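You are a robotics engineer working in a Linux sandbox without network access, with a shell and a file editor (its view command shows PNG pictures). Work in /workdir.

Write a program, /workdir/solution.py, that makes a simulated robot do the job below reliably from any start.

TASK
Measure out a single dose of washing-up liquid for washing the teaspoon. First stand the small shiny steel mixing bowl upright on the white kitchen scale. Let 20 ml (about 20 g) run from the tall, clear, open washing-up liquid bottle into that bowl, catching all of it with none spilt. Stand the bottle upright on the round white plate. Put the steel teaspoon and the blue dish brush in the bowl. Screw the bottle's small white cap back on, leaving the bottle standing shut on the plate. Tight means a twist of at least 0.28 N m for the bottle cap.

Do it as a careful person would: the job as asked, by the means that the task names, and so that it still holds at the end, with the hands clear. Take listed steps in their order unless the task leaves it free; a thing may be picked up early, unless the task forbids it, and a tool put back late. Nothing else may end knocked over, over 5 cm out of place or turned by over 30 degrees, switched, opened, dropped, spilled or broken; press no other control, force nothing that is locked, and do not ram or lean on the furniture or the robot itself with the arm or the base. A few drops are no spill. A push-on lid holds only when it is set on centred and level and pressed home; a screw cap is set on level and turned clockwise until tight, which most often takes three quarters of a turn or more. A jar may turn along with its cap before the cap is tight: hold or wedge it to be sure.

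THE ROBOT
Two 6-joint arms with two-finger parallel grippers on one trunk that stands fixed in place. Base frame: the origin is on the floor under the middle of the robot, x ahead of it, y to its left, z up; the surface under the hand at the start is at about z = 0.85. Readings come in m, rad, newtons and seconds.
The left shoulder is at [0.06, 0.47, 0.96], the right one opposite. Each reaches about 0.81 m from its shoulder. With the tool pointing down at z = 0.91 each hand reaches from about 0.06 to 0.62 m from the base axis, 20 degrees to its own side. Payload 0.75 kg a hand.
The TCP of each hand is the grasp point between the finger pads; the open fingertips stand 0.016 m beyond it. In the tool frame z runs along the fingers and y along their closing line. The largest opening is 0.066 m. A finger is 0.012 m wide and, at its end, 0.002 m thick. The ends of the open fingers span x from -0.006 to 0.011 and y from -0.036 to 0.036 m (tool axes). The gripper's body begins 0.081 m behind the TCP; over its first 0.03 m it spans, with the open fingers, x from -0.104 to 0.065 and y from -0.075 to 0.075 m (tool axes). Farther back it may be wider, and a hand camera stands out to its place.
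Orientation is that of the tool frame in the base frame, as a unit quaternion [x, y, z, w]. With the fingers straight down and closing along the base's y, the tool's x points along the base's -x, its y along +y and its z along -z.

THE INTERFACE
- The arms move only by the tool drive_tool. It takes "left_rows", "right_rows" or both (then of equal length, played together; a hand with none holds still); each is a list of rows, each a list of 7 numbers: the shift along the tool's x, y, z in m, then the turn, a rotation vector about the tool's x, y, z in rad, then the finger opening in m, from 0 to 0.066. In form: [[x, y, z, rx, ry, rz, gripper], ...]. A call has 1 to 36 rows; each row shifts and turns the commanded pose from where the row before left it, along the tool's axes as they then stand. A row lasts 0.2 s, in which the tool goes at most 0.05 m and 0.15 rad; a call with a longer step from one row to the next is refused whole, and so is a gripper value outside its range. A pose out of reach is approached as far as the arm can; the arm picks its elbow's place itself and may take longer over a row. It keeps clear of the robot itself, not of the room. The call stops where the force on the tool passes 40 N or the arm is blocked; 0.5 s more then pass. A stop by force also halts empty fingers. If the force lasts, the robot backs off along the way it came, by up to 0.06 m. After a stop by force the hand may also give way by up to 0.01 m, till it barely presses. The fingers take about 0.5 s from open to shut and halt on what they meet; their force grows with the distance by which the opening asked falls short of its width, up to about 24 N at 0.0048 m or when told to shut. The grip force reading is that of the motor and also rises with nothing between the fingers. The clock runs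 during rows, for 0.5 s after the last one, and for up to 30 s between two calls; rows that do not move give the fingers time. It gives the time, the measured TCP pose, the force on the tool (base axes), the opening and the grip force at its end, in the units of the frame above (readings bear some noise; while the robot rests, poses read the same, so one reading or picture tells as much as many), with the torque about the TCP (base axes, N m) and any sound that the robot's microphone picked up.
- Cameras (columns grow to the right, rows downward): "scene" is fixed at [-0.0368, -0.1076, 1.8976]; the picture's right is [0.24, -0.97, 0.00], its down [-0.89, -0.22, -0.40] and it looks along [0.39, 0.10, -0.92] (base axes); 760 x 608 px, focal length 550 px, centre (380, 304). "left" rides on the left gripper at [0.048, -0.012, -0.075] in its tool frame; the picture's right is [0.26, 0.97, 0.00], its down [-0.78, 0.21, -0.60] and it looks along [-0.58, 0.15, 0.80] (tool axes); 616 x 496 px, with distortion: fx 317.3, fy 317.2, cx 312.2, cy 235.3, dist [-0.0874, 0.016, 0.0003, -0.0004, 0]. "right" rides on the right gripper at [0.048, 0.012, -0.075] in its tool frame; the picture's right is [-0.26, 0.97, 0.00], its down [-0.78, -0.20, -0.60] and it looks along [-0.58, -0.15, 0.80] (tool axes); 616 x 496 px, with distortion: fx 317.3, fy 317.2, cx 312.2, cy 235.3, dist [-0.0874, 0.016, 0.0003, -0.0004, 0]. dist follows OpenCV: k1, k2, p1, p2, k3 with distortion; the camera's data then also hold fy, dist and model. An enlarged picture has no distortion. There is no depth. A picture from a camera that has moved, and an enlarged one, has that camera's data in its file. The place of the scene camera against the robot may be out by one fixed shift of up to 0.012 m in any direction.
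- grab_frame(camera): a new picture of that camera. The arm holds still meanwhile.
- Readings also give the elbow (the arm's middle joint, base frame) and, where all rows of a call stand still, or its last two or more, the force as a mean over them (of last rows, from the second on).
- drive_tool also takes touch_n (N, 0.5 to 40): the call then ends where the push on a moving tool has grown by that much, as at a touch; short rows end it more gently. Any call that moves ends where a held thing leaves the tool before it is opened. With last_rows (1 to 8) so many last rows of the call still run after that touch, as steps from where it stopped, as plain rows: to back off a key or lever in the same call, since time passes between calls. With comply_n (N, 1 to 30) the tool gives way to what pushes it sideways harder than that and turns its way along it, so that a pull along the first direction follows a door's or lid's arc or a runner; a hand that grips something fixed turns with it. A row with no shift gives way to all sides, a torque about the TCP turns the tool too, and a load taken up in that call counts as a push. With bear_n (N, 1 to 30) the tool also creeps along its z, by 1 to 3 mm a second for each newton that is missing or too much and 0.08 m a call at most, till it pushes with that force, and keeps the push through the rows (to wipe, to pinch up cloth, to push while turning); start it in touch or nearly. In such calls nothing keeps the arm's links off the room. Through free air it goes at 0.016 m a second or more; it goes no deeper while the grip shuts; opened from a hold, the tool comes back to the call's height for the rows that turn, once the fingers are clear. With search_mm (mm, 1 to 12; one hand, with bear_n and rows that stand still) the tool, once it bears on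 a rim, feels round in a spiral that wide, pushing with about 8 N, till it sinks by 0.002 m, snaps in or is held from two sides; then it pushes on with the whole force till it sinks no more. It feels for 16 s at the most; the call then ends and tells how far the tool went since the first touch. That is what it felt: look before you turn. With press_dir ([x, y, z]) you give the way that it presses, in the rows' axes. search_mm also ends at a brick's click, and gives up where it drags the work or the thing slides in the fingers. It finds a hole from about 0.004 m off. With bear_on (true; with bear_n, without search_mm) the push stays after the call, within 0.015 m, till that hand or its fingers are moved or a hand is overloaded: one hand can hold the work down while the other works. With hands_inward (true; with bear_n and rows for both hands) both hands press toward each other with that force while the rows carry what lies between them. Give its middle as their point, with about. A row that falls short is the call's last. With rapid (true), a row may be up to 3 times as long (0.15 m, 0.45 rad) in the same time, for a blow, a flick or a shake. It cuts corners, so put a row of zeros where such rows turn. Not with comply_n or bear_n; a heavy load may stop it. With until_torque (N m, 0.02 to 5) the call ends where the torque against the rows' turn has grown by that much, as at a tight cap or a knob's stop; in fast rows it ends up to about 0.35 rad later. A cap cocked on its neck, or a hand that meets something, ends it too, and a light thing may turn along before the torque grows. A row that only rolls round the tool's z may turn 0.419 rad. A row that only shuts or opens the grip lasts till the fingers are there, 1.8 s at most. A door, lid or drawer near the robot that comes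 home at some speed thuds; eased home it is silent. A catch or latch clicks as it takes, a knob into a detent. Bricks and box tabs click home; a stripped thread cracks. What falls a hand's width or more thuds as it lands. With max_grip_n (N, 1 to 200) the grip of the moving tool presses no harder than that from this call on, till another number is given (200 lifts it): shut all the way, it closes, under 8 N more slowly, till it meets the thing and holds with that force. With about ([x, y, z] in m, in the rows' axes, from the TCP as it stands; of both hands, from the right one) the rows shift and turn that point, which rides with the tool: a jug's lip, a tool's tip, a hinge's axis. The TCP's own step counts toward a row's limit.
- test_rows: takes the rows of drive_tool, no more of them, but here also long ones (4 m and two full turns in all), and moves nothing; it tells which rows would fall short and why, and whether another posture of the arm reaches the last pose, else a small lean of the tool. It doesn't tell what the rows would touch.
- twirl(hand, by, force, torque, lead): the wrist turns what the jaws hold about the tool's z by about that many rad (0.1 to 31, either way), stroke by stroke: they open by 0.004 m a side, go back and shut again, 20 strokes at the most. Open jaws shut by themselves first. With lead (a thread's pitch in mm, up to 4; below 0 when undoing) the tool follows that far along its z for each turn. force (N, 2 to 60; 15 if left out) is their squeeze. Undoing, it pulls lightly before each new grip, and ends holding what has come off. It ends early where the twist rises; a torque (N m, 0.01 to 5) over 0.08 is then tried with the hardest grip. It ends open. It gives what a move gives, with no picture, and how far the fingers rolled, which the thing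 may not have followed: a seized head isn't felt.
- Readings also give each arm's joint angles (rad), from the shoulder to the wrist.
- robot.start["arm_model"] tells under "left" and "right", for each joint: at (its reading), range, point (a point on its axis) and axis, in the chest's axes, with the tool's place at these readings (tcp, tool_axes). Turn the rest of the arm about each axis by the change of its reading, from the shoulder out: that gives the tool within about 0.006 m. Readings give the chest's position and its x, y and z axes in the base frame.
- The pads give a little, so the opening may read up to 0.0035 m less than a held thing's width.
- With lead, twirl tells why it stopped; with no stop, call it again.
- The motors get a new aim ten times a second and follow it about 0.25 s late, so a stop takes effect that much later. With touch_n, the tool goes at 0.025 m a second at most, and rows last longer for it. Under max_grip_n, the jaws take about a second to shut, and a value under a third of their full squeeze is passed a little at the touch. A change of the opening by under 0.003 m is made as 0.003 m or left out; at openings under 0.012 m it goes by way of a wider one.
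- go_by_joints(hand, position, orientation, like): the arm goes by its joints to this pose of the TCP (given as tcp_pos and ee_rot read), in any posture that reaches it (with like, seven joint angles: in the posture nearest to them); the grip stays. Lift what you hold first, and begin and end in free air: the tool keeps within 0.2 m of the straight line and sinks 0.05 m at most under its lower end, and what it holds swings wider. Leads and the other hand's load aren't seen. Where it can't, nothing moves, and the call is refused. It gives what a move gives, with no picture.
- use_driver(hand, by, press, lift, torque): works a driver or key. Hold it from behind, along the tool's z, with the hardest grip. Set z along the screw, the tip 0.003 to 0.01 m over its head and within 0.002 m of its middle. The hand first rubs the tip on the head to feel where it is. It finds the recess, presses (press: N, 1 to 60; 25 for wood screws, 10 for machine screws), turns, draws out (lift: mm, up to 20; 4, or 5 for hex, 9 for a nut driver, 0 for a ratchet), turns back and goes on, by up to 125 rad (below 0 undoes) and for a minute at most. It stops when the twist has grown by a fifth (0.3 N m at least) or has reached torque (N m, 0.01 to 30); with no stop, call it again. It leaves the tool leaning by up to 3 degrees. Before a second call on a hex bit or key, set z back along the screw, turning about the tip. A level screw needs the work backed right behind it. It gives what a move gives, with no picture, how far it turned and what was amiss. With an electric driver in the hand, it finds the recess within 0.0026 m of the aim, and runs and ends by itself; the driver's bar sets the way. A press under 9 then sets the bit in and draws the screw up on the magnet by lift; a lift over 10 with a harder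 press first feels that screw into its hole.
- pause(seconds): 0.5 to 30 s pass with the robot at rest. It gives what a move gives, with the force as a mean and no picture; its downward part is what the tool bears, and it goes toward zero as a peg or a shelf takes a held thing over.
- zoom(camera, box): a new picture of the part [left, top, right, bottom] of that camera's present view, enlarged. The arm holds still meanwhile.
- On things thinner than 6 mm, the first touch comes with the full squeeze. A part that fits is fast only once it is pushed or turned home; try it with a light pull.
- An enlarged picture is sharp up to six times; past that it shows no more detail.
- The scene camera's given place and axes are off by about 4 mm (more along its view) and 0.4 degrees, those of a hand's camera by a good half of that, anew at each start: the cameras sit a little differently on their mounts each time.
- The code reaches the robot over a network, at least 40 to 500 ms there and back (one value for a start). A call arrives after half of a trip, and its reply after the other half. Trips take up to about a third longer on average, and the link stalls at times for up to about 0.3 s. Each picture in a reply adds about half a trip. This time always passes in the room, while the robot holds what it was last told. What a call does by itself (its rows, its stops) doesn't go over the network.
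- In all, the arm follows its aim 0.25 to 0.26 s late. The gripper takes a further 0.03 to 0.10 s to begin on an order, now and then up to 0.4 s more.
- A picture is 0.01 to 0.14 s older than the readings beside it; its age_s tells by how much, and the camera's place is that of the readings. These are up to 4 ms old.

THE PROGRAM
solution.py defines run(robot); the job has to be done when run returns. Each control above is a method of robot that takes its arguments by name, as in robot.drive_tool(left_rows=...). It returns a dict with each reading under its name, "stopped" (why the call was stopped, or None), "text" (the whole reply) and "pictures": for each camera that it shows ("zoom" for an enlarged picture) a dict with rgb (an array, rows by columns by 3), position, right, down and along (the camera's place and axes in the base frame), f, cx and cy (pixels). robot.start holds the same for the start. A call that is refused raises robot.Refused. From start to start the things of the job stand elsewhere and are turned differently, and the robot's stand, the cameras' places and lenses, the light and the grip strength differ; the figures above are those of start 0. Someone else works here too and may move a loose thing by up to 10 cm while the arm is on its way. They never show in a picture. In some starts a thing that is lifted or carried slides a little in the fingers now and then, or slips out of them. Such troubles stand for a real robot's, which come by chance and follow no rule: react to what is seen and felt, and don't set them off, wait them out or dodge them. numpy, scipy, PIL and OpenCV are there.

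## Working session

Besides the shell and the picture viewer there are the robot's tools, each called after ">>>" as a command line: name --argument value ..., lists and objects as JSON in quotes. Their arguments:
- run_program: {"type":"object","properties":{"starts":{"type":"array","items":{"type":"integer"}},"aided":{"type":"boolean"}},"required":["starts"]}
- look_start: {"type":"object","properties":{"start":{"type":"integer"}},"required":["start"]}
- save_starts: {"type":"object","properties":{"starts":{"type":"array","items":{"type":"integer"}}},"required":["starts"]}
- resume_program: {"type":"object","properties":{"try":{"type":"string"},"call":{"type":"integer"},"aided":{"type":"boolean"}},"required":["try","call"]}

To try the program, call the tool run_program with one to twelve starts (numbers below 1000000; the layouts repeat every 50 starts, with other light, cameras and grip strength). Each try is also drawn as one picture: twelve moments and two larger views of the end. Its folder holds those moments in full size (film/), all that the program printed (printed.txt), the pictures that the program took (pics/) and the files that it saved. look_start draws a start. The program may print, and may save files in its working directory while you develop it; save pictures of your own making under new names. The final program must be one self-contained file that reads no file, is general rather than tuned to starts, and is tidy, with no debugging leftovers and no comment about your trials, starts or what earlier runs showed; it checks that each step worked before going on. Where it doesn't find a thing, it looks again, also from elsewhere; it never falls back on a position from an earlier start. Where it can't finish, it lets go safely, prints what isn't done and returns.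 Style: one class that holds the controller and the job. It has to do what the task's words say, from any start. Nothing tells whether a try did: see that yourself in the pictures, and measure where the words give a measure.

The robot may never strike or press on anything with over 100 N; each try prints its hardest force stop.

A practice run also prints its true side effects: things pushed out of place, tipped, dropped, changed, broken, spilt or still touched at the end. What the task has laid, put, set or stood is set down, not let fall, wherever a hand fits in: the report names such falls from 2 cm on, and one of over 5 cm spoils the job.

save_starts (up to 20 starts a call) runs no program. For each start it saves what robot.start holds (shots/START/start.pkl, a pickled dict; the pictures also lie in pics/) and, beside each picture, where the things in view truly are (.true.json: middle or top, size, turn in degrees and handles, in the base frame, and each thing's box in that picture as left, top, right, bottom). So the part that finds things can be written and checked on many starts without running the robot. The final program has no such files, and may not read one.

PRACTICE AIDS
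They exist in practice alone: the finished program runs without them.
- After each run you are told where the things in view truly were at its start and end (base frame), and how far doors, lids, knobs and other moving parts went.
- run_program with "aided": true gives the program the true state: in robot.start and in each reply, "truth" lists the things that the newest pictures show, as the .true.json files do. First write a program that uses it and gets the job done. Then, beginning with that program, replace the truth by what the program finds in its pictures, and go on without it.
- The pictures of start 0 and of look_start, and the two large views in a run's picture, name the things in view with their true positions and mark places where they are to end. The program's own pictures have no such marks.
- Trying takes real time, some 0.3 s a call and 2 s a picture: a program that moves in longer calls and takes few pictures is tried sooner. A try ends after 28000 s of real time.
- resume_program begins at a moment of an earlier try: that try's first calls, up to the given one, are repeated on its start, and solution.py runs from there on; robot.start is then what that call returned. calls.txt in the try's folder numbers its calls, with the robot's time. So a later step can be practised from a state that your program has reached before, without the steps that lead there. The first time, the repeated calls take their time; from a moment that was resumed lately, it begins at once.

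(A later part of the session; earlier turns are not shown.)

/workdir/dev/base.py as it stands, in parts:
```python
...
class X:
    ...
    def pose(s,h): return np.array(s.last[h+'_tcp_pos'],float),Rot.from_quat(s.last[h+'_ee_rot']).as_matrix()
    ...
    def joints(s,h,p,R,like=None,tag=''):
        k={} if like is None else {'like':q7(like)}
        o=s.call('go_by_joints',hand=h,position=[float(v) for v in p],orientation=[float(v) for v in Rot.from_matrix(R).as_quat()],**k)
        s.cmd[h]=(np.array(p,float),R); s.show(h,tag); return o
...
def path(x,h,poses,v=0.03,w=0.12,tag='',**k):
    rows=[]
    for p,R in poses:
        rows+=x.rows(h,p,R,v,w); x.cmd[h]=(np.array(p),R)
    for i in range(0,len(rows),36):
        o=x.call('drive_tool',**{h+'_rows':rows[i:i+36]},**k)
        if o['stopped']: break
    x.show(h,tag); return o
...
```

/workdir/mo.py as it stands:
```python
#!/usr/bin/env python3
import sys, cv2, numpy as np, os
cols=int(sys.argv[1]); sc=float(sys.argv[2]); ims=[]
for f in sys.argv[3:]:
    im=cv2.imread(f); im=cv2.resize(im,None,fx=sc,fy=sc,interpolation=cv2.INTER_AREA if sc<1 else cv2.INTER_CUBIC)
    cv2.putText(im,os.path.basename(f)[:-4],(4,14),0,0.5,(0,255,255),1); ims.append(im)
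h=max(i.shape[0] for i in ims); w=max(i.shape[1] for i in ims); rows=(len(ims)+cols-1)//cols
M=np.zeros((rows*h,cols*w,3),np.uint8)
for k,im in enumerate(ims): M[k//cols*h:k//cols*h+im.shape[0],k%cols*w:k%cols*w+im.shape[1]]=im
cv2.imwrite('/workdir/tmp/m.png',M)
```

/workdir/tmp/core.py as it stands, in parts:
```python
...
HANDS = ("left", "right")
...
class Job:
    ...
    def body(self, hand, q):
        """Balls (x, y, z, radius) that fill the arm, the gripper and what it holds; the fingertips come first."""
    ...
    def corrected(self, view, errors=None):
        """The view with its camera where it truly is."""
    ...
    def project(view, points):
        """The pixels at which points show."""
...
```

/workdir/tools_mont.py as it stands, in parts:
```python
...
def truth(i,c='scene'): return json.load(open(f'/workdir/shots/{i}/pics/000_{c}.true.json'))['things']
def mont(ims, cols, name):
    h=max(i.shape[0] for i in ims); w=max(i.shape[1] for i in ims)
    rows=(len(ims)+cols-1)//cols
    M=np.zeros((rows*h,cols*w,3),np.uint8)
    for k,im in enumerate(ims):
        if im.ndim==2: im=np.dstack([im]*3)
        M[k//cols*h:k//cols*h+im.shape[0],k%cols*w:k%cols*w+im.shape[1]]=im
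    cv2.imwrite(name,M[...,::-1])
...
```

```bash
cd /workdir && python3 mo.py 3 0.62 runs/003_start0/pics/00[1-5]_zoom.png runs/003_start0/pics/024_right.png; cat dev/e5.py dev/e6.py; ls runs/006_start22/*.txt; grep -v '^$' runs/006_start22/printed.txt | cut -c1-170 | tail -50
```

```text
def run(robot):
    x=X(robot); x.pics=dict(robot.start['pictures']); rng=np.random.default_rng(1)
    pan=np.array(T(x,'kitchen scale pan')['top']); pickle.dump(robot.start,open('start.pkl','wb'))
    x.move('left',[0.15,0.6,1.2]); x.move('right',[0.15,-0.6,1.2])
    for y in (-0.55,-0.2,0.15,0.5):
        P=[pan[0]-0.06,y,0.85]; u=proj(x.pics['scene'],P)
        try: zoomat(x,'scene',P,0.25,'map')
        except robot.Refused as e: print(e)
    log=[]
    for h,n in (('right',44),('left',24)):
        sg=1 if h=='left' else -1; k=0
        while k<n:
            p=np.array([rng.uniform(.3,.58),sg*rng.uniform(.27,.55),rng.uniform(1.03 if h=='right' else 1.09,1.2)])
            R=tool(-sg*rng.uniform(-.3,1.6),D(rng.uniform(10,110)),rng.uniform(-np.pi,np.pi))
            s=ik(h,p,R)
            if not s: continue
            q=s[rng.integers(len(s))]
            if abs(q[4])<0.2 or q[2]>2.5 or min((q-LO).min(),(HI-q).min())<0.1: continue
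            cam=p+R@[0.048,0,-0.075]; al=R@[-0.58,0.15*sg,0.8]
            if al[2]>-0.55: continue
            g=cam+al*(0.85-cam[2])/al[2]
            if not(pan[0]-0.2<g[0]<pan[0]+0.08 and -0.55<g[1]<0.5): continue
            if (p-0.1*R[:,2])[2]<1.08: continue
            q0=x.q(h)
            try: x.joints(h,p,R,q)
            except robot.Refused as e: print(e); continue
            qs=[x.q(h)]; ts=[x.last['time_s']]
            x.call('pause',seconds=1.0); qs.append(x.q(h)); ts.append(x.last['time_s'])
            x.grab(h,h); k+=1
            log.append(dict(h=h,q0=q0,qc=q,qs=qs,ts=ts,F=x.last[h+'_mean force'],T=x.last[h+'_ft_torque']))
        x.joints(h,[0.2,sg*0.6,1.2],tool(0,D(90)))
    pickle.dump(log,open('log.pkl','wb'))
def run(robot):
    x=X(robot); log=[]; h='right'
    import builtins; x.show=lambda *a:None
    for p,R in (([0.42,-0.3,1.16],tool(0.4,D(90))),([0.66,-0.2,1.12],tool(D(0),0))):
        q=min(ik(h,p,R),key=lambda q:abs(q[3])); x.joints(h,p,R,q)
        def rec(): log.append((x.last['time_s'],q.copy(),x.q(h),x.last[h+'_wrist_force'],x.last[h+'_ft_torque']))
        rec()
        for n,st in ((8,0.005),(5,0),(16,-0.005),(5,0),(16,0.005)):
            for i in range(n):
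                if st: q=q+st*np.array([.5,1,1,1,1,1]); x.move(h,*fk(h,q),n=1)
                else: x.call('pause',seconds=2)
                rec()
    pickle.dump(log,open('log.pkl','wb'))
runs/006_start22/calls.txt
runs/006_start22/printed.txt
[array([ 0.6373,  0.0078,  2.3132, -0.4329, -0.7985,  0.3119])]
[29.50 real 2.7] pre0 right p [ 0.4057 -0.1413  1.0535] dp [ 1.6541 -0.7803 -1.5   ] dR [-0.54  0.18 -0.47] F [2.9, 1.1, 6.6] T [-0.29, 0.27, -0.11] gap 0.066 0.1 q [ 0.6
[30.70 real 0.8] pre right p [ 0.4137 -0.1285  0.9879] dp [-2.1016 -4.1606 -7.1   ] dR [-1.02  1.12  0.07] F [-8.8, -8.3, 5.3] T [-0.34, 0.15, 0.07] gap 0.066 0.0 q [ 0.6
   settled 2 [ 0.1984  0.6394 -0.6   ] [-0.07 -0.04 -0.07] cmd off [1.6826 3.617  6.8   ]
   truth {'name': 'washing-up liquid bottle', 'centre': [0.464, -0.058, 0.997], 'yaw': -126.0, 'tilt': 0, 'foot_top_z': [0.85, 1.143]}
[35.40 real 1.5] at right p [ 0.4673 -0.0556  0.9867] dp [-1.4023 -4.0721 -8.3   ] dR [-0.84  0.57 -0.18] F [-10.3, -10.7, 3.7] T [0.19, -0.24, 0.13] gap 0.066 0.0 q [ 0.
   settled 2 [ 0.2977  0.6279 -1.9   ] [-0.29  0.03 -0.07] cmd off [ 0.4055  2.8931 11.04  ]
   truth {'name': 'washing-up liquid bottle', 'centre': [0.464, -0.058, 0.997], 'yaw': -126.0, 'tilt': 0, 'foot_top_z': [0.85, 1.143]}
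[40.50 real 1.2] shut right p [ 0.4693 -0.0506  0.9938] dp [  0.1922  -1.9653 -12.24  ] dR [-1.05  1.07 -0.26] F [-2.8, -4.0, 0.7] T [0.16, -0.17, 0.15] gap 0.0382 24.8 q
   truth {'name': 'washing-up liquid bottle', 'centre': [0.454, -0.052, 0.997], 'yaw': -126.0, 'tilt': 2, 'foot_top_z': [0.85, 1.145]}
[43.00 real 2.5] lift right p [ 0.4698 -0.0499  1.0497] dp [  1.0977   1.6279 -35.3   ] dR [-2.63  2.66  0.22] F [0.9, -0.1, -12.0] T [0.26, -0.21, 0.16] gap 0.0382 25.4 
   truth {'name': 'washing-up liquid bottle', 'centre': [0.456, -0.052, 1.054], 'yaw': -127.0, 'tilt': 3, 'foot_top_z': [0.905, 1.204]}
ik [array([ 0.7622,  0.7255,  1.0796, -1.9577,  0.564 ,  2.02  ]), array([ 0.7622,  0.7255,  1.0796,  1.1839, -0.564 , -1.1216])] [array([ 0.7634,  0.8904,  0.8956, -1.92
[45.70 real 2.9] upright right p [ 0.6421 -0.0531  1.0571] dp [  0.5332  -1.4316 -17.9   ] dR [-1.17  1.57  0.14] F [-16.3, -16.8, 0.2] T [-0.08, 0.07, 0.36] gap 0.0382 2
   truth {'name': 'washing-up liquid bottle', 'centre': [0.627, -0.049, 1.063], 'yaw': -168.0, 'tilt': 3, 'foot_top_z': [0.916, 1.211]}
[49.70 real 3.7] 70 right p [ 0.6596 -0.0246  1.0306] dp [  0.1925  -1.592  -16.781 ] dR [-0.09  1.4  -0.1 ] F [-13.2, -12.6, 1.6] T [0.33, 0.06, -0.38] gap 0.0382 24.9 q
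   truth {'name': 'washing-up liquid bottle', 'centre': [0.643, -0.018, 1.033], 'yaw': -166.0, 'tilt': 72, 'foot_top_z': [0.965, 1.102]}
[50.90 real 1.1] 76 right p [ 0.6569 -0.0258  0.9917] dp [ -3.6033   1.6027 -10.4956] dR [-0.04  1.27  0.16] F [3.4, 4.3, 4.1] T [0.14, 0.26, 0.32] gap 0.0382 24.6 q [ 0.
   truth {'name': 'washing-up liquid bottle', 'centre': [0.64, -0.019, 0.994], 'yaw': -165.0, 'tilt': 78, 'foot_top_z': [0.939, 1.049]}
[52.50 real 0.9] 78 right p [ 0.6584 -0.0281  0.9883] dp [ -2.3844   0.4303 -18.9291] dR [-0.31  1.41  0.31] F [2.5, 2.4, 0.0] T [0.11, -0.28, -0.23] gap 0.0382 24.6 q [ 
   truth {'name': 'washing-up liquid bottle', 'centre': [0.642, -0.021, 0.99], 'yaw': -165.0, 'tilt': 80, 'foot_top_z': [0.941, 1.039]}
[55.50 real 0.9] 80 right p [ 0.6588 -0.0289  0.9857] dp [ -2.2229   0.5867 -26.6001] dR [-1.09  1.86  0.25] F [-1.3, 0.6, -3.1] T [0.16, -0.16, -0.28] gap 0.0382 24.5 q 
   truth {'name': 'washing-up liquid bottle', 'centre': [0.642, -0.022, 0.988], 'yaw': -165.0, 'tilt': 82, 'foot_top_z': [0.945, 1.03]}
[58.50 real 0.9] 82 right p [ 0.659  -0.0288  0.9845] dp [ -2.2184   1.4709 -32.9024] dR [-1.33  2.19  0.34] F [-2.2, -0.7, -4.5] T [0.07, -0.21, -0.25] gap 0.0382 24.9 q
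   truth {'name': 'washing-up liquid bottle', 'centre': [0.643, -0.022, 0.987], 'yaw': -165.0, 'tilt': 84, 'foot_top_z': [0.95, 1.024]}
[61.80 real 1.1] 84 right p [ 0.6599 -0.0302  0.9851] dp [ -1.4707   0.6817 -37.4298] dR [-1.59  2.66 -0.15] F [-3.7, -2.4, -4.1] T [0.16, 0.09, 0.0] gap 0.0382 25.2 q [ 
   truth {'name': 'washing-up liquid bottle', 'centre': [0.644, -0.023, 0.988], 'yaw': -165.0, 'tilt': 87, 'foot_top_z': [0.957, 1.019]}
[64.80 real 0.9] 86 right p [ 0.6603 -0.0305  0.9852] dp [ -1.1796   0.8186 -42.476 ] dR [-2.03  2.73 -0.1 ] F [-7.5, -6.0, -6.6] T [0.0, -0.24, -0.28] gap 0.0382 24.9 q 
   truth {'name': 'washing-up liquid bottle', 'centre': [0.644, -0.023, 0.988], 'yaw': -165.0, 'tilt': 89, 'foot_top_z': [0.964, 1.013]}
[67.80 real 4.3] 88 right p [ 0.6607 -0.0304  0.9867] dp [ -0.845    1.1809 -46.1349] dR [-2.4   3.28 -0.25] F [-6.5, -4.8, -6.8] T [-0.01, -0.25, -0.27] gap 0.0382 25.1 
   truth {'name': 'washing-up liquid bottle', 'centre': [0.645, -0.023, 0.99], 'yaw': -165.0, 'tilt': 91, 'foot_top_z': [0.965, 1.016]}
[71.00 real 6.6] 90 right p [ 0.6611 -0.0293  0.9887] dp [ -0.4668   2.3684 -49.3   ] dR [-2.24  3.19  0.25] F [4.7, 6.5, -9.1] T [0.1, -0.04, -0.2] gap 0.0382 25.0 q [ 0
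   truth {'name': 'washing-up liquid bottle', 'centre': [0.645, -0.022, 0.992], 'yaw': -165.0, 'tilt': 93, 'foot_top_z': [0.961, 1.023]}
[74.20 real 7.1] 92 right p [ 0.6613 -0.0295  0.9907] dp [ -0.245    2.0809 -52.4651] dR [-2.84  3.19  0.13] F [-1.0, 0.0, -9.9] T [-0.01, -0.2, -0.23] gap 0.0382 25.1 q 
   truth {'name': 'washing-up liquid bottle', 'centre': [0.645, -0.023, 0.994], 'yaw': -165.0, 'tilt': 96, 'foot_top_z': [0.957, 1.031]}
[77.20 real 17.2] 94 right p [ 0.6625 -0.0293  0.9964] dp [  1.0204   2.0186 -51.924 ] dR [-3.15  3.17 -0.03] F [-2.2, -1.5, -8.1] T [-0.04, -0.22, -0.26] gap 0.0382 25.2
   truth {'name': 'washing-up liquid bottle', 'centre': [0.646, -0.022, 1.0], 'yaw': -165.0, 'tilt': 98, 'foot_top_z': [0.957, 1.042]}
[80.20 real 17.4] 96 right p [ 0.6633 -0.0296  1.0014] dp [  1.9293   1.2817 -52.0702] dR [-3.12  3.17 -0.31] F [-1.8, -1.3, -8.7] T [-0.06, -0.22, -0.27] gap 0.0381 24.6
   truth {'name': 'washing-up liquid bottle', 'centre': [0.647, -0.023, 1.005], 'yaw': -165.0, 'tilt': 100, 'foot_top_z': [0.957, 1.052]}
```

View /workdir/tmp/m.png

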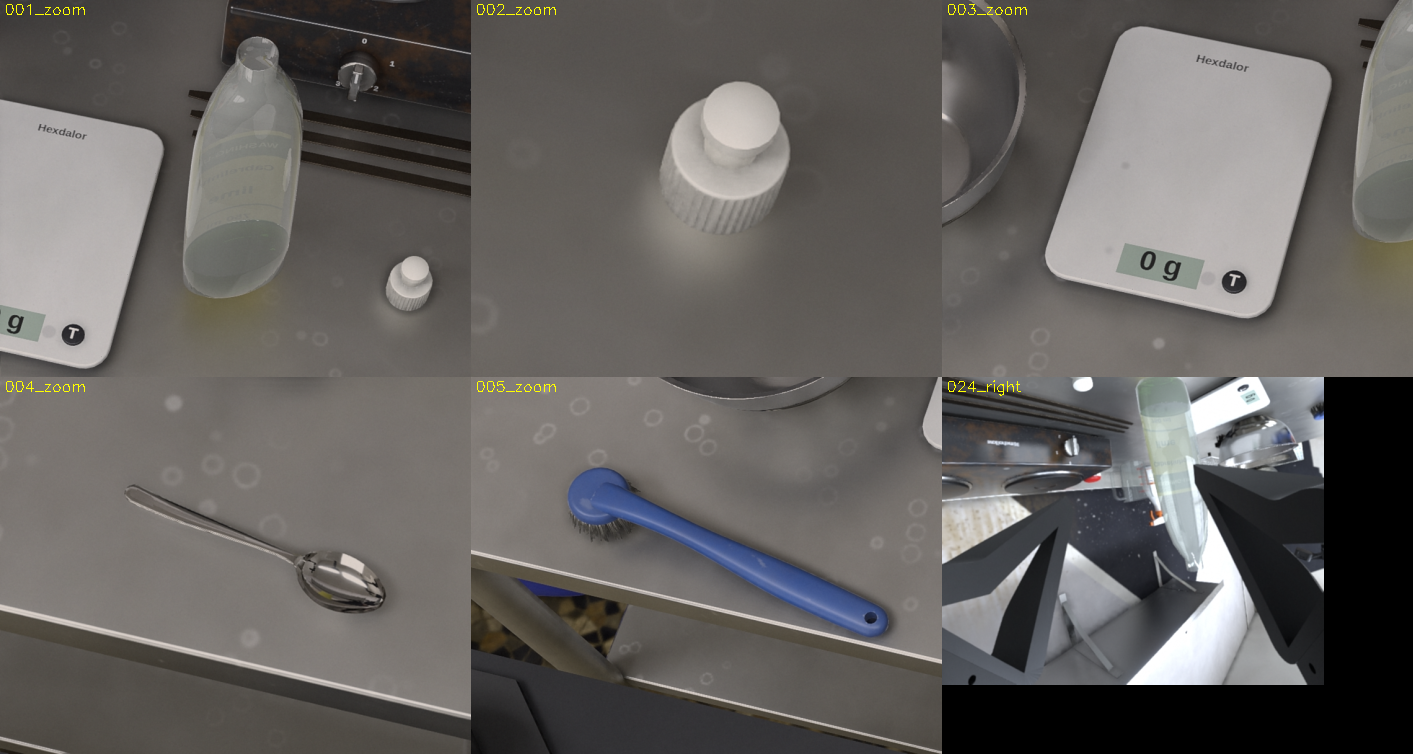

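```bash
cd /workdir && cat dev/e3.py; grep -v '^$' runs/005_start22/printed.txt | cut -c1-175 | head -40; cat > tmp/t2.py <<'E'
from dev.off import *
for i in range(40):
    T={t['name']:t for t in truth(i)}; pan=np.array(T['kitchen scale pan']['top'])
    f=lambda n:(np.array(T[n]['centre'])-pan)[:2].round(3).tolist()+[T[n]['yaw']] if n in T else None
    if i%3==0: print(i,pan[:2],'bowl',f('steel mixing bowl'),'brush',f('dish brush'),'spoon',f('teaspoon'),'wire',f('wire brush'),T['teaspoon']['size'],T['dish brush']['size'],T['dish brush'].get('handles'))
print(sorted(round(t['yaw']) for i in range(40) for t in truth(i) if t['name']=='dish brush'))
E
./py tmp/t2.py
```

```text
def run(robot):
    x=X(robot); x.pics=dict(robot.start['pictures'])
    pan=do_bowl(x); bt=tr(x,'washing-up liquid bottle'); disp=pan+[-0.104,0,0]
    h='right'; c=np.array(bt['centre']); az=D(bt['yaw']%180); R=tool(az,D(0)); p=np.array([c[0],c[1],0.995])+0.008*dirv(az)
    print(ik(h,p,R), ik(h,p-R[:,2]*0.09,R))
    q=[s for s in ik(h,p-R[:,2]*0.11+EZ*0.06,R)]; print(q)
    x.move(h,p-R[:,2]*0.11+EZ*0.06,R,tag='pre0')
    x.move(h,p-R[:,2]*0.09,R,tag='pre'); settle(x,h,p-R[:,2]*0.09,R); tr(x,'washing-up liquid bottle',h); zoomat(x,'scene',c,0.16)
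    x.move(h,p,R,v=0.012,tag='at'); settle(x,h,p,R); tr(x,'washing-up liquid bottle',h); zoomat(x,'scene',c,0.16)
    x.move(h,g=0,n=1,tag='shut'); tr(x,'washing-up liquid bottle',h)
    x.move(h,p+EZ*0.07,R,v=0.012,tag='lift'); tr(x,'washing-up liquid bottle',h)
    a=D(10); up=1.143-0.995; M=pan+[0,-0.01,0.16]
    def pour(th):
        Rr=rv(-dirv(a)*th); return M-Rr@EZ*up+0.008*dirv(a),Rr@tool(a,0)
    p9=pour(D(90))[0]; p0=np.array([p9[0]-0.02,p9[1]-0.04,1.065])
    print('ik',ik(h,p0,tool(a,0)),ik(h,*pour(D(90))))
    x.move(h,p0,tool(a,0),v=0.02,w=0.08,tag='upright'); tr(x,'washing-up liquid bottle')
    x.move(h,pour(D(70))[0]+EZ*0.04,pour(D(70))[1],v=0.02,w=0.08,tag='70'); tr(x,'washing-up liquid bottle')
    x.move(h,*pour(D(78)),tag='78'); tr(x,'washing-up liquid bottle'); x.grab(h); x.grab('left'); zoomat(x,'left',disp,0.04)
    for th in range(80,98,2):
        x.move(h,*pour(D(th)),tag=str(th)); zoomat(x,'left',disp,0.04); x.call('pause',seconds=1); zoomat(x,'left',disp,0.04); print(T(x,'washing-up liquid bottle'))
[2.80 real 1.8] pre left p [0.4506 0.3705 1.0108] dp [-2.6943  1.6623  2.3297] dR [ 0.11  0.19 -0.22] F [-10.2, 3.4, -1.3] T [0.02, 0.33, -0.01] gap 0.05 0.1 q [0.24 0.03 1.72
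   truth {'name': 'steel mixing bowl', 'centre': [0.56, 0.33, 0.9], 'yaw': -90.0, 'tilt': 0, 'foot_top_z': [0.85, 0.95]}
[3.80 real 0.6] pre left p [0.4513 0.3701 1.0099] dp [-1.9943  1.2623  1.4297] dR [ 0.25  0.17 -0.04] F [-10.0, 3.0, -1.8] T [0.02, 0.34, 0.02] gap 0.05 0.0 q [0.24 0.03 1.72 
   truth {'name': 'steel mixing bowl', 'centre': [0.56, 0.33, 0.9], 'yaw': -90.0, 'tilt': 0, 'foot_top_z': [0.85, 0.95]}
[5.70 real 1.1] at left p [0.4682 0.3642 0.9454] dp [1.2296 0.34   5.4   ] dR [ 0.15 -0.48 -0.13] F [2.7, 0.0, 5.8] T [0.06, 0.26, -0.04] gap 0.05 0.2 q [0.24 0.13 1.81 0.02 0
   settled 0 [ 0.1296 -0.76    0.4   ] [-0.22 -0.17 -0.01] cmd off [-0.9837 -0.272  -4.32  ]
[8.20 real 1.0] shut left p [0.467  0.3636 0.9392] dp [1.0132 0.012  3.52  ] dR [-0.11 -0.54 -0.02] F [0.6, 1.0, 5.0] T [-0.08, 0.3, 0.02] gap 0.0104 25.1 q [0.24 0.14 1.82 0.
   truth {'name': 'steel mixing bowl', 'centre': [0.561, 0.327, 0.9], 'yaw': -92.0, 'tilt': 0, 'foot_top_z': [0.849, 0.951]}
[10.20 real 2.2] lift left p [0.4653 0.364  0.9843] dp [ -1.6704   0.14   -15.7   ] dR [ 0.44  2.52 -0.24] F [2.0, -0.8, -9.9] T [-0.1, -0.1, 0.01] gap 0.0104 25.1 q [0.24 0.1
   truth {'name': 'steel mixing bowl', 'centre': [0.558, 0.33, 0.94], 'yaw': -91.0, 'tilt': 3, 'foot_top_z': [0.883, 0.997]}
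[13.10 real 2.9] over left p [0.537  0.1903 0.9962] dp [ 0.0961  3.5159 -3.8   ] dR [0.65 0.41 0.32] F [-19.7, 12.5, -9.1] T [-0.02, -0.05, 0.04] gap 0.0106 24.6 q [0.53 0.58 
   truth {'name': 'steel mixing bowl', 'centre': [0.62, 0.134, 0.953], 'yaw': -105.0, 'tilt': 2, 'foot_top_z': [0.899, 1.008]}
[14.70 real 1.5] down left p [0.5379 0.1891 0.9703] dp [ 0.9961  2.3159 -2.7   ] dR [0.55 0.35 0.22] F [5.9, -2.7, 5.0] T [0.21, 0.39, 0.03] gap 0.0104 24.3 q [0.53 0.58 1.03 
   truth {'name': 'steel mixing bowl', 'centre': [0.62, 0.133, 0.927], 'yaw': -105.0, 'tilt': 2, 'foot_top_z': [0.873, 0.982]}
[15.90 real 1.3] down left p [0.5384 0.1886 0.9653] dp [1.4961 1.8159 0.3   ] dR [0.46 0.04 0.23] F [3.4, -1.7, 3.8] T [0.25, 0.41, 0.01] gap 0.0104 25.1 q [0.53 0.58 1.04 0.0
   truth {'name': 'steel mixing bowl', 'centre': [0.621, 0.132, 0.923], 'yaw': -105.0, 'tilt': 2, 'foot_top_z': [0.869, 0.977]}
[17.00 real 1.0] down left p [0.5388 0.1884 0.9592] dp [1.8961 1.6159 1.2   ] dR [ 0.41 -0.12  0.23] F [4.6, -2.3, 5.8] T [0.1, 0.31, 0.01] gap 0.0104 24.7 q [0.53 0.58 1.06 0
   truth {'name': 'steel mixing bowl', 'centre': [0.621, 0.131, 0.919], 'yaw': -105.0, 'tilt': 1, 'foot_top_z': [0.867, 0.971]}
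[18.00 real 1.2] down left p [0.5386 0.1884 0.9551] dp [1.6961 1.6159 2.1   ] dR [ 0.35 -0.27  0.29] F [9.5, -4.4, 8.9] T [0.07, 0.21, 0.03] gap 0.0104 25.3 q [0.53 0.58 1.08 
   truth {'name': 'steel mixing bowl', 'centre': [0.622, 0.13, 0.92], 'yaw': -106.0, 'tilt': 4, 'foot_top_z': [0.862, 0.978]}
[19.60 real 1.4] open left p [0.5375 0.1889 0.9497] dp [ 0.5961  2.1159 -3.3   ] dR [ 0.51 -0.06  0.24] F [7.5, -3.7, 3.6] T [0.1, 0.31, -0.03] gap 0.0395 0.1 q [0.53 0.58 1.0
[21.20 real 1.1]  left p [0.5247 0.1968 1.0254] dp [  3.1241  -0.7169 -20.6333] dR [1.51 1.74 0.16] F [-0.9, -0.6, -7.2] T [-0.13, -0.22, -0.01] gap 0.0395 0.0 q [0.53 0.55 0.
   truth {'name': 'steel mixing bowl', 'centre': [0.625, 0.127, 0.918], 'yaw': -106.0, 'tilt': 0, 'foot_top_z': [0.868, 0.968]}
[24.90 real 2.2] disp left p [0.3875 0.2197 1.0189] dp [ 3.5 -0.3 -9.1] dR [1.18 1.04 0.39] F [13.6, -9.6, 4.0] T [0.16, 0.3, 0.05] gap 0.0655 0.1 q [ 0.65  0.09  1.61  0.    
   truth {'name': 'washing-up liquid bottle', 'centre': [0.464, -0.058, 0.997], 'yaw': -126.0, 'tilt': 0, 'foot_top_z': [0.85, 1.143]}
[array([ 0.7225,  0.4229,  1.9419,  2.8378,  0.8174, -2.9304]), array([ 0.7225,  0.4229,  1.9419, -0.3038, -0.8174,  0.2112])] [array([ 0.6573,  0.2273,  2.292 ,  2.7953,  0.9
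[array([ 0.6373,  0.0078,  2.3132,  2.7087,  0.7985, -2.8297]), array([ 0.6373,  0.0078,  2.3132, -0.4329, -0.7985,  0.3119])]
[29.40 real 2.8] pre0 right p [ 0.402  -0.1442  1.0514] dp [-2.0459 -3.6803 -3.6   ] dR [-0.87  0.28 -0.36] F [-8.9, -8.4, 1.7] T [-0.23, 0.07, 0.04] gap 0.066 0.1 q [ 0.64 -0
[30.60 real 0.8] pre right p [ 0.4141 -0.1272  0.9933] dp [-1.7016 -2.8606 -1.7   ] dR [-0.65  0.21 -0.36] F [-8.7, -8.7, 4.2] T [-0.34, 0.21, 0.01] gap 0.066 0.1 q [ 0.66  0.
   settled 2 [0.5984 0.8394 2.1   ] [ 0.47 -0.4   0.11] cmd off [0.8839 1.1055 2.56  ]
   truth {'name': 'washing-up liquid bottle', 'centre': [0.464, -0.058, 0.997], 'yaw': -126.0, 'tilt': 0, 'foot_top_z': [0.85, 1.143]}
[36.30 real 1.5] at right p [ 0.4682 -0.0538  0.9908] dp [-0.5023 -2.2721 -4.2   ] dR [-0.8  -0.22 -0.  ] F [-9.9, -10.7, 2.5] T [0.21, -0.26, 0.17] gap 0.066 0.1 q [ 0.72  0.
   settled 2 [-0.3023  0.9279 -2.6   ] [-0.19  0.72 -0.18] cmd off [-0.5545  2.1731  7.36  ]
   truth {'name': 'washing-up liquid bottle', 'centre': [0.464, -0.058, 0.997], 'yaw': -126.0, 'tilt': 0, 'foot_top_z': [0.85, 1.143]}
[41.30 real 1.3] shut right p [ 0.4677 -0.0496  0.9935] dp [-0.4478 -0.2453 -8.86  ] dR [-1.3   0.37  0.05] F [-4.8, -3.5, -0.6] T [0.24, -0.16, 0.03] gap 0.0387 24.8 q [ 0.73
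   truth {'name': 'washing-up liquid bottle', 'centre': [0.453, -0.051, 0.997], 'yaw': -126.0, 'tilt': 2, 'foot_top_z': [0.85, 1.145]}
[43.40 real 1.7] lift right p [ 0.4707 -0.0493  1.0338] dp [  1.9977   2.2279 -31.2   ] dR [-2.48  2.01 -0.14] F [-1.2, -2.3, -12.3] T [0.38, -0.15, 0.06] gap 0.0385 23.9 q [ 
   truth {'name': 'washing-up liquid bottle', 'centre': [0.456, -0.051, 1.039], 'yaw': -127.0, 'tilt': 3, 'foot_top_z': [0.89, 1.187]}
ik [array([ 0.7668,  0.6759,  1.2049, -1.9965,  0.6597,  2.0917]), array([ 0.7668,  0.6759,  1.2049,  1.1451, -0.6597, -1.0499])] [array([ 0.7933,  0.8946,  0.9218, -1.8999,  
[45.00 real 1.3] upright right p [ 0.5007 -0.0591  1.0572] dp [-130.8784   15.2624   -7.8   ] dR [-1.    1.07 35.15] F [-10.9, -12.0, -1.6] T [0.18, -0.34, 0.11] gap 0.0385 24
0 [0.518 0.12 ] bowl [-0.058, 0.21, -90.0] brush [-0.242, 0.19, 80.0] spoon [-0.22, -0.07, -102.0] wire [0.027, 0.349, -86.0] [0.14, 0.029, 0.014] [0.25, 0.05, 0.039] [[0.265, 0.246, 0.863]]
3 [0.568 0.07 ] bowl [-0.058, 0.21, -90.0] brush [-0.218, 0.16, -90.0] spoon [-0.22, -0.15, 149.0] wire [0.027, 0.349, -86.0] [0.14, 0.029, 0.014] [0.25, 0.05, 0.039] [[0.349, 0.295, 0.863]]
6 [0.568 0.12 ] bowl [-0.058, 0.21, -90.0] brush [-0.209, 0.295, -93.0] spoon [-0.221, -0.05, -164.0] wire [0.027, 0.349, -86.0] [0.14, 0.029, 0.014] [0.25, 0.05, 0.039] [[0.362, 0.48, 0.863]]
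9 [0.568 0.17 ] bowl [-0.058, 0.21, -90.0] brush [-0.232, 0.124, 74.0] spoon [-0.254, -0.101, -95.0] wire [0.027, 0.349, -86.0] [0.14, 0.029, 0.014] [0.25, 0.05, 0.039] [[0.319, 0.231, 0.863]]
12 [0.568 0.12 ] bowl [-0.058, 0.21, -90.0] brush [-0.218, 0.16, -90.0] spoon [-0.238, -0.108, -61.0] wire [0.027, 0.349, -86.0] [0.14, 0.029, 0.014] [0.25, 0.05, 0.039] [[0.349, 0.345, 0.863]]
15 [0.568 0.07 ] bowl [-0.058, 0.21, -90.0] brush [-0.209, 0.279, 87.0] spoon [-0.174, -0.156, -26.0] wire [0.027, 0.349, -86.0] [0.14, 0.029, 0.014] [0.25, 0.05, 0.039] [[0.356, 0.284, 0.863]]
18 [0.568 0.02 ] bowl [-0.058, 0.21, -90.0] brush [-0.218, 0.16, -90.0] spoon [-0.221, -0.127, 134.0] wire [0.027, 0.349, -86.0] [0.14, 0.029, 0.014] [0.25, 0.05, 0.039] [[0.349, 0.245, 0.863]]
21 [0.568 0.07 ] bowl [-0.058, 0.21, -90.0] brush [-0.237, 0.132, -94.0] spoon [-0.218, -0.084, 59.0] wire [0.027, 0.349, -86.0] [0.14, 0.029, 0.014] [0.25, 0.05, 0.039] [[0.335, 0.267, 0.863]]
24 [0.568 0.07 ] bowl [-0.058, 0.21, -90.0] brush [-0.237, 0.091, -94.0] spoon [-0.227, -0.094, -154.0] wire [0.027, 0.349, -86.0] [0.14, 0.029, 0.014] [0.25, 0.05, 0.039] [[0.335, 0.226, 0.863]]
27 [0.618 0.12 ] bowl [-0.058, 0.21, -90.0] brush [-0.25, 0.165, -90.0] spoon [-0.235, -0.195, -73.0] wire None [0.14, 0.029, 0.014] [0.25, 0.05, 0.039] [[0.367, 0.35, 0.863]]
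30 [0.568 0.17 ] bowl [-0.058, 0.21, -90.0] brush [-0.212, 0.194, 85.0] spoon [-0.143, -0.148, -158.0] wire [0.027, 0.349, -86.0] [0.14, 0.029, 0.014] [0.25, 0.05, 0.039] [[0.351, 0.299, 0.863]]
33 [0.518 0.12 ] bowl [-0.058, 0.21, -90.0] brush [-0.218, 0.16, -90.0] spoon [-0.233, -0.141, 54.0] wire [0.027, 0.349, -86.0] [0.14, 0.029, 0.014] [0.25, 0.05, 0.039] [[0.299, 0.345, 0.863]]
36 [0.568 0.07 ] bowl [-0.058, 0.21, -90.0] brush [-0.218, 0.16, -90.0] spoon [-0.23, -0.144, 36.0] wire [0.027, 0.349, -86.0] [0.14, 0.029, 0.014] [0.25, 0.05, 0.039] [[0.349, 0.295, 0.863]]
39 [0.618 0.12 ] bowl [-0.058, 0.21, -90.0] brush [-0.218, 0.16, -90.0] spoon [-0.259, -0.106, 81.0] wire None [0.14, 0.029, 0.014] [0.25, 0.05, 0.039] [[0.399, 0.345, 0.863]]
[-105, -102, -95, -95, -94, -94, -93, -93, -91, -90, -90, -90, -90, -90, -90, -90, -90, -90, -90, -90, -90, -90, -90, -89, -88, -79, 74, 78, 78, 79, 80, 80, 85, 87, 88, 92, 99, 101, 105, 107]
```

```bash
cd /workdir && sed -n '/def do_bowl/,$p' dev/e2.py dev/base.py | head -24; ls runs/016_start5/*.pkl | xargs -n1 basename | tr '\n' ' '; ls runs/006_start22/pics/*scene*.png runs/007_start2/pics/*scene*.png| xargs -n1 basename | tr '\n' ' '; cat > tmp/t3.py <<'E'
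from dev.off import *
s=job(5)
d=P('/workdir/runs/016_start5/v221_scene.pkl'); s.errors=d['errors']; s.reading.update(d['reading']); v=s.corrected(d['view'])
ims=[]
for h in HANDS:
    p,R=s.pose(h); c=s.project(v,p-0.08*R[:,2]); k=5
    M=np.array([[k,0,300-k*c[0]],[0,k,250-k*c[1]]]); im=cv2.warpAffine((255*(v['rgb']/255)**0.55).astype(np.uint8),M,(600,500),flags=cv2.INTER_CUBIC)
    for b in s.body(h,s.joints(h))[:13]:
        u=s.project(v,b[:3])*k+M[:,2]; r=b[3]*v['f']*k/((b[:3]-v['position'])@v['axes'][:,2]); cv2.circle(im,tuple(map(int,u)),int(r),(255,255,0),1)
    ims.append(im)
d=P('/workdir/runs/016_start5/v220_left.pkl'); ims.append((255*(d['view']['rgb']/255)**0.7).astype(np.uint8))
d=P('/workdir/runs/016_start5/v232_right.pkl'); ims.append((255*(d['view']['rgb']/255)**0.7).astype(np.uint8))
mont(ims,2,'tmp/m.png')
E
./py tmp/t3.py
```

```text
def do_bowl(x):
    h='left'; l=D(12); pan=np.array(T(x,'kitchen scale pan')['top']); b=np.array(T(x,'steel mixing bowl')['centre'])
    def rim(c,az,z):
        u=dirv(az); R=frame(-EZ*np.cos(l)-u*np.sin(l),u)
        return np.array([c[0],c[1],z])+u*0.099,R
    for i in range(2):
        p,R=rim(b,D(160),0.94)
        x.move(h,p-R[:,2]*0.07,R,g=0.05,tag='pre'); b=np.array(tr(x,'steel mixing bowl',h)['centre'])
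    p,R=rim(b,D(160),0.94)
    x.move(h,p,R,v=0.015,tag='at'); settle(x,h,p,R,1); x.grab(h)
    x.move(h,g=0,n=1,tag='shut'); tr(x,'steel mixing bowl',h)
    x.move(h,p+EZ*0.06,R,v=0.012,tag='lift'); tr(x,'steel mixing bowl',h)
    p2,R2=rim(pan+[0,0.01,0],D(145),0.958)
    x.move(h,p2+EZ*0.042,R2,v=0.02,tag='over'); tr(x,'steel mixing bowl',h)
    for dz in (0.015,0.007,0.0,-0.005):
        x.move(h,p2+EZ*dz,R2,v=0.008,tag='down'); tr(x,'steel mixing bowl',h)
    x.move(h,g=0.04,n=3,tag='open'); x.move(h,p2-R2[:,2]*0.09,R2,v=0.02); tr(x,'steel mixing bowl')
    disp=pan+[-0.104,0,0]
    x.move(h,disp+[-0.13,0.10,0.16],tool(D(-40),D(80)),g=0.066,tag='disp'); x.grab(h); zoomat(x,h,disp,0.04)
    return pan
v214_right.pkl v217_right.pkl v220_left.pkl v221_scene.pkl v232_right.pkl v235_right.pkl v237_left.pkl v240_right.pkl v243_right.pkl v246_right.pkl v249_right.pkl v252_right.pkl v255_right.pkl v258_right.pkl v261_right.pkl v264_right.pkl v267_right.pkl 033_scene.png 034_scene.png 055_scene.png 057_scene.png 059_scene.png 000_scene.png 
```

View /workdir/tmp/m.png

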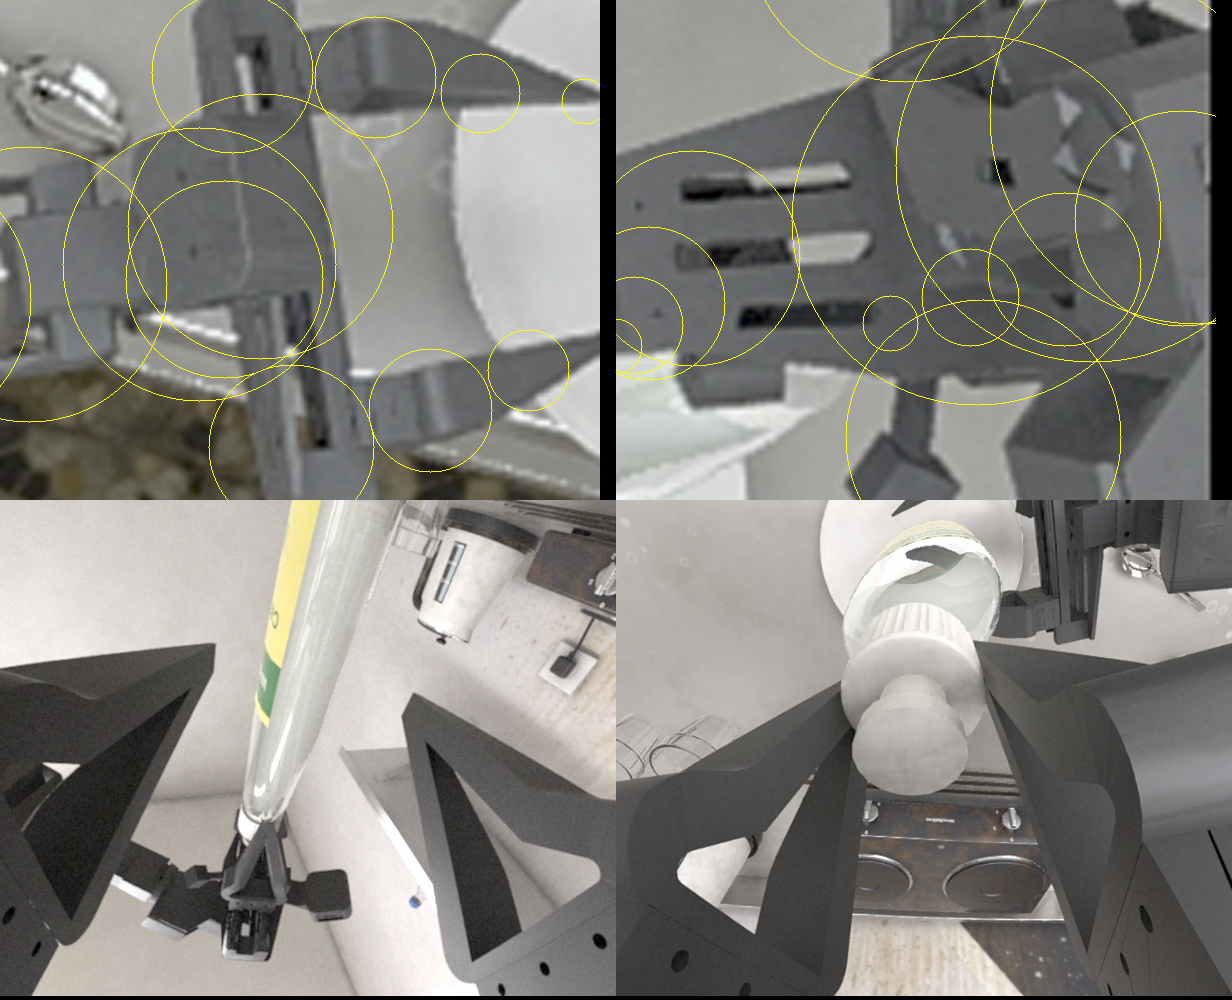

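```bash
cd /workdir && ls runs/006_start22/*zleft*.pkl runs/005_start22/*zleft*.pkl | wc -l; cat > tmp/t4.py <<'E'
from dev.off import *
fs=sorted(glob.glob('runs/006_start22/*zleft*.pkl'))
d=P(fs[0]); print(type(d), list(d.keys()) if isinstance(d,dict) else len(d))
ims=[]
for f in fs[-12:]:
    d=P(f); pic=d['pic'] if 'pic' in d else d
    im=cv2.resize(pic['rgb'],None,fx=.4,fy=.4,interpolation=cv2.INTER_AREA); cv2.putText(im,os.path.basename(f)[:3],(3,12),0,.45,(255,0,0)); ims.append(im)
mont(ims,4,'tmp/m.png'); print(pic['rgb'].shape,pic['f'])
E
./py tmp/t4.py; sed -n '/def grab/,/return/p;/def zoomat/,/return/p' dev/base.py
```

```text
41
<class 'dict'> ['stopped', 'text', 'time_s', 'left_tcp_pos', 'left_ee_rot', 'left_wrist_force', 'left_ft_torque', 'left_finger_gap', 'left_grasp_force', 'left_joint angles', 'left_elbow', 'right_tcp_pos', 'right_ee_rot', 'right_wrist_force', 'right_ft_torque', 'right_finger_gap', 'right_grasp_force', 'right_joint angles', 'right_elbow', 'chest position', 'chest axes', 'taken', 'truth', "right joints allow a turn about the tool's z of", '3.17 times; it has an f, cx and cy of its own', 'left_mean force', 'right_mean force', '5.99 times; it has an f, cx and cy of its own', 'pictures']
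    def grab(s,c,tag=''):
        o=s.call('grab_frame',camera=c); s.keep(o,tag or c); return o['pictures'][c]
def zoomat(x,cam,P,size,tag=''):
    p=x.pics[cam] if cam=='scene' else handcam(x,cam)
    u=proj(p,P); r=size*p['f']/((np.array(P)-p['position'])@p['along'])
    return x.zoom(cam,[u[0]-r*1.25,u[1]-r,u[0]+r*1.25,u[1]+r],tag)Traceback (most recent call last):
  File "/workdir/tmp/t4.py", line 7, in <module>
    im=cv2.resize(pic['rgb'],None,fx=.4,fy=.4,interpolation=cv2.INTER_AREA); cv2.putText(im,os.path.basename(f)[:3],(3,12),0,.45,(255,0,0)); ims.append(im)
                  ~~~^^^^^^^
KeyError: 'rgb'
```

View /workdir/tmp/m.png

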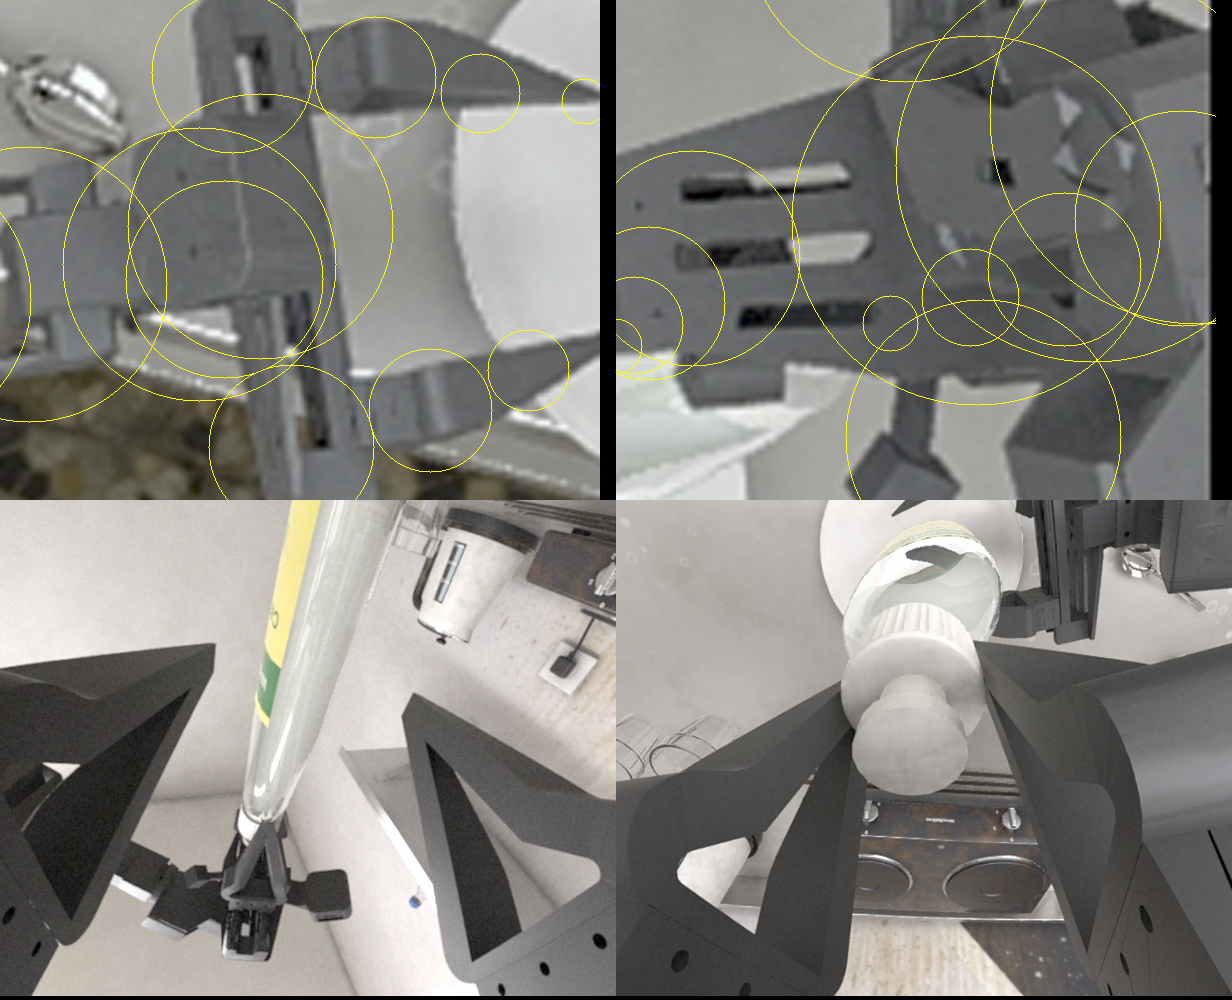

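```bash
cd /workdir && sed -i "s/pic=d\['pic'\] if 'pic' in d else d/pic=d['pictures']['zoom']; print(os.path.basename(f),d['time_s'])/; s/^d=P(fs\[0\]).*//" tmp/t4.py && ./py tmp/t4.py | tr '\n' ';'
```

```text
025_zleft.pkl 64.8;026_zleft.pkl 66.6;028_zleft.pkl 67.8;029_zleft.pkl 69.6;031_zleft.pkl 71.0;032_zleft.pkl 72.8;034_zleft.pkl 74.2;035_zleft.pkl 76.0;037_zleft.pkl 77.2;038_zleft.pkl 79.0;040_zleft.pkl 80.2;041_zleft.pkl 82.0;(500, 616, 3) 1912.9;
```

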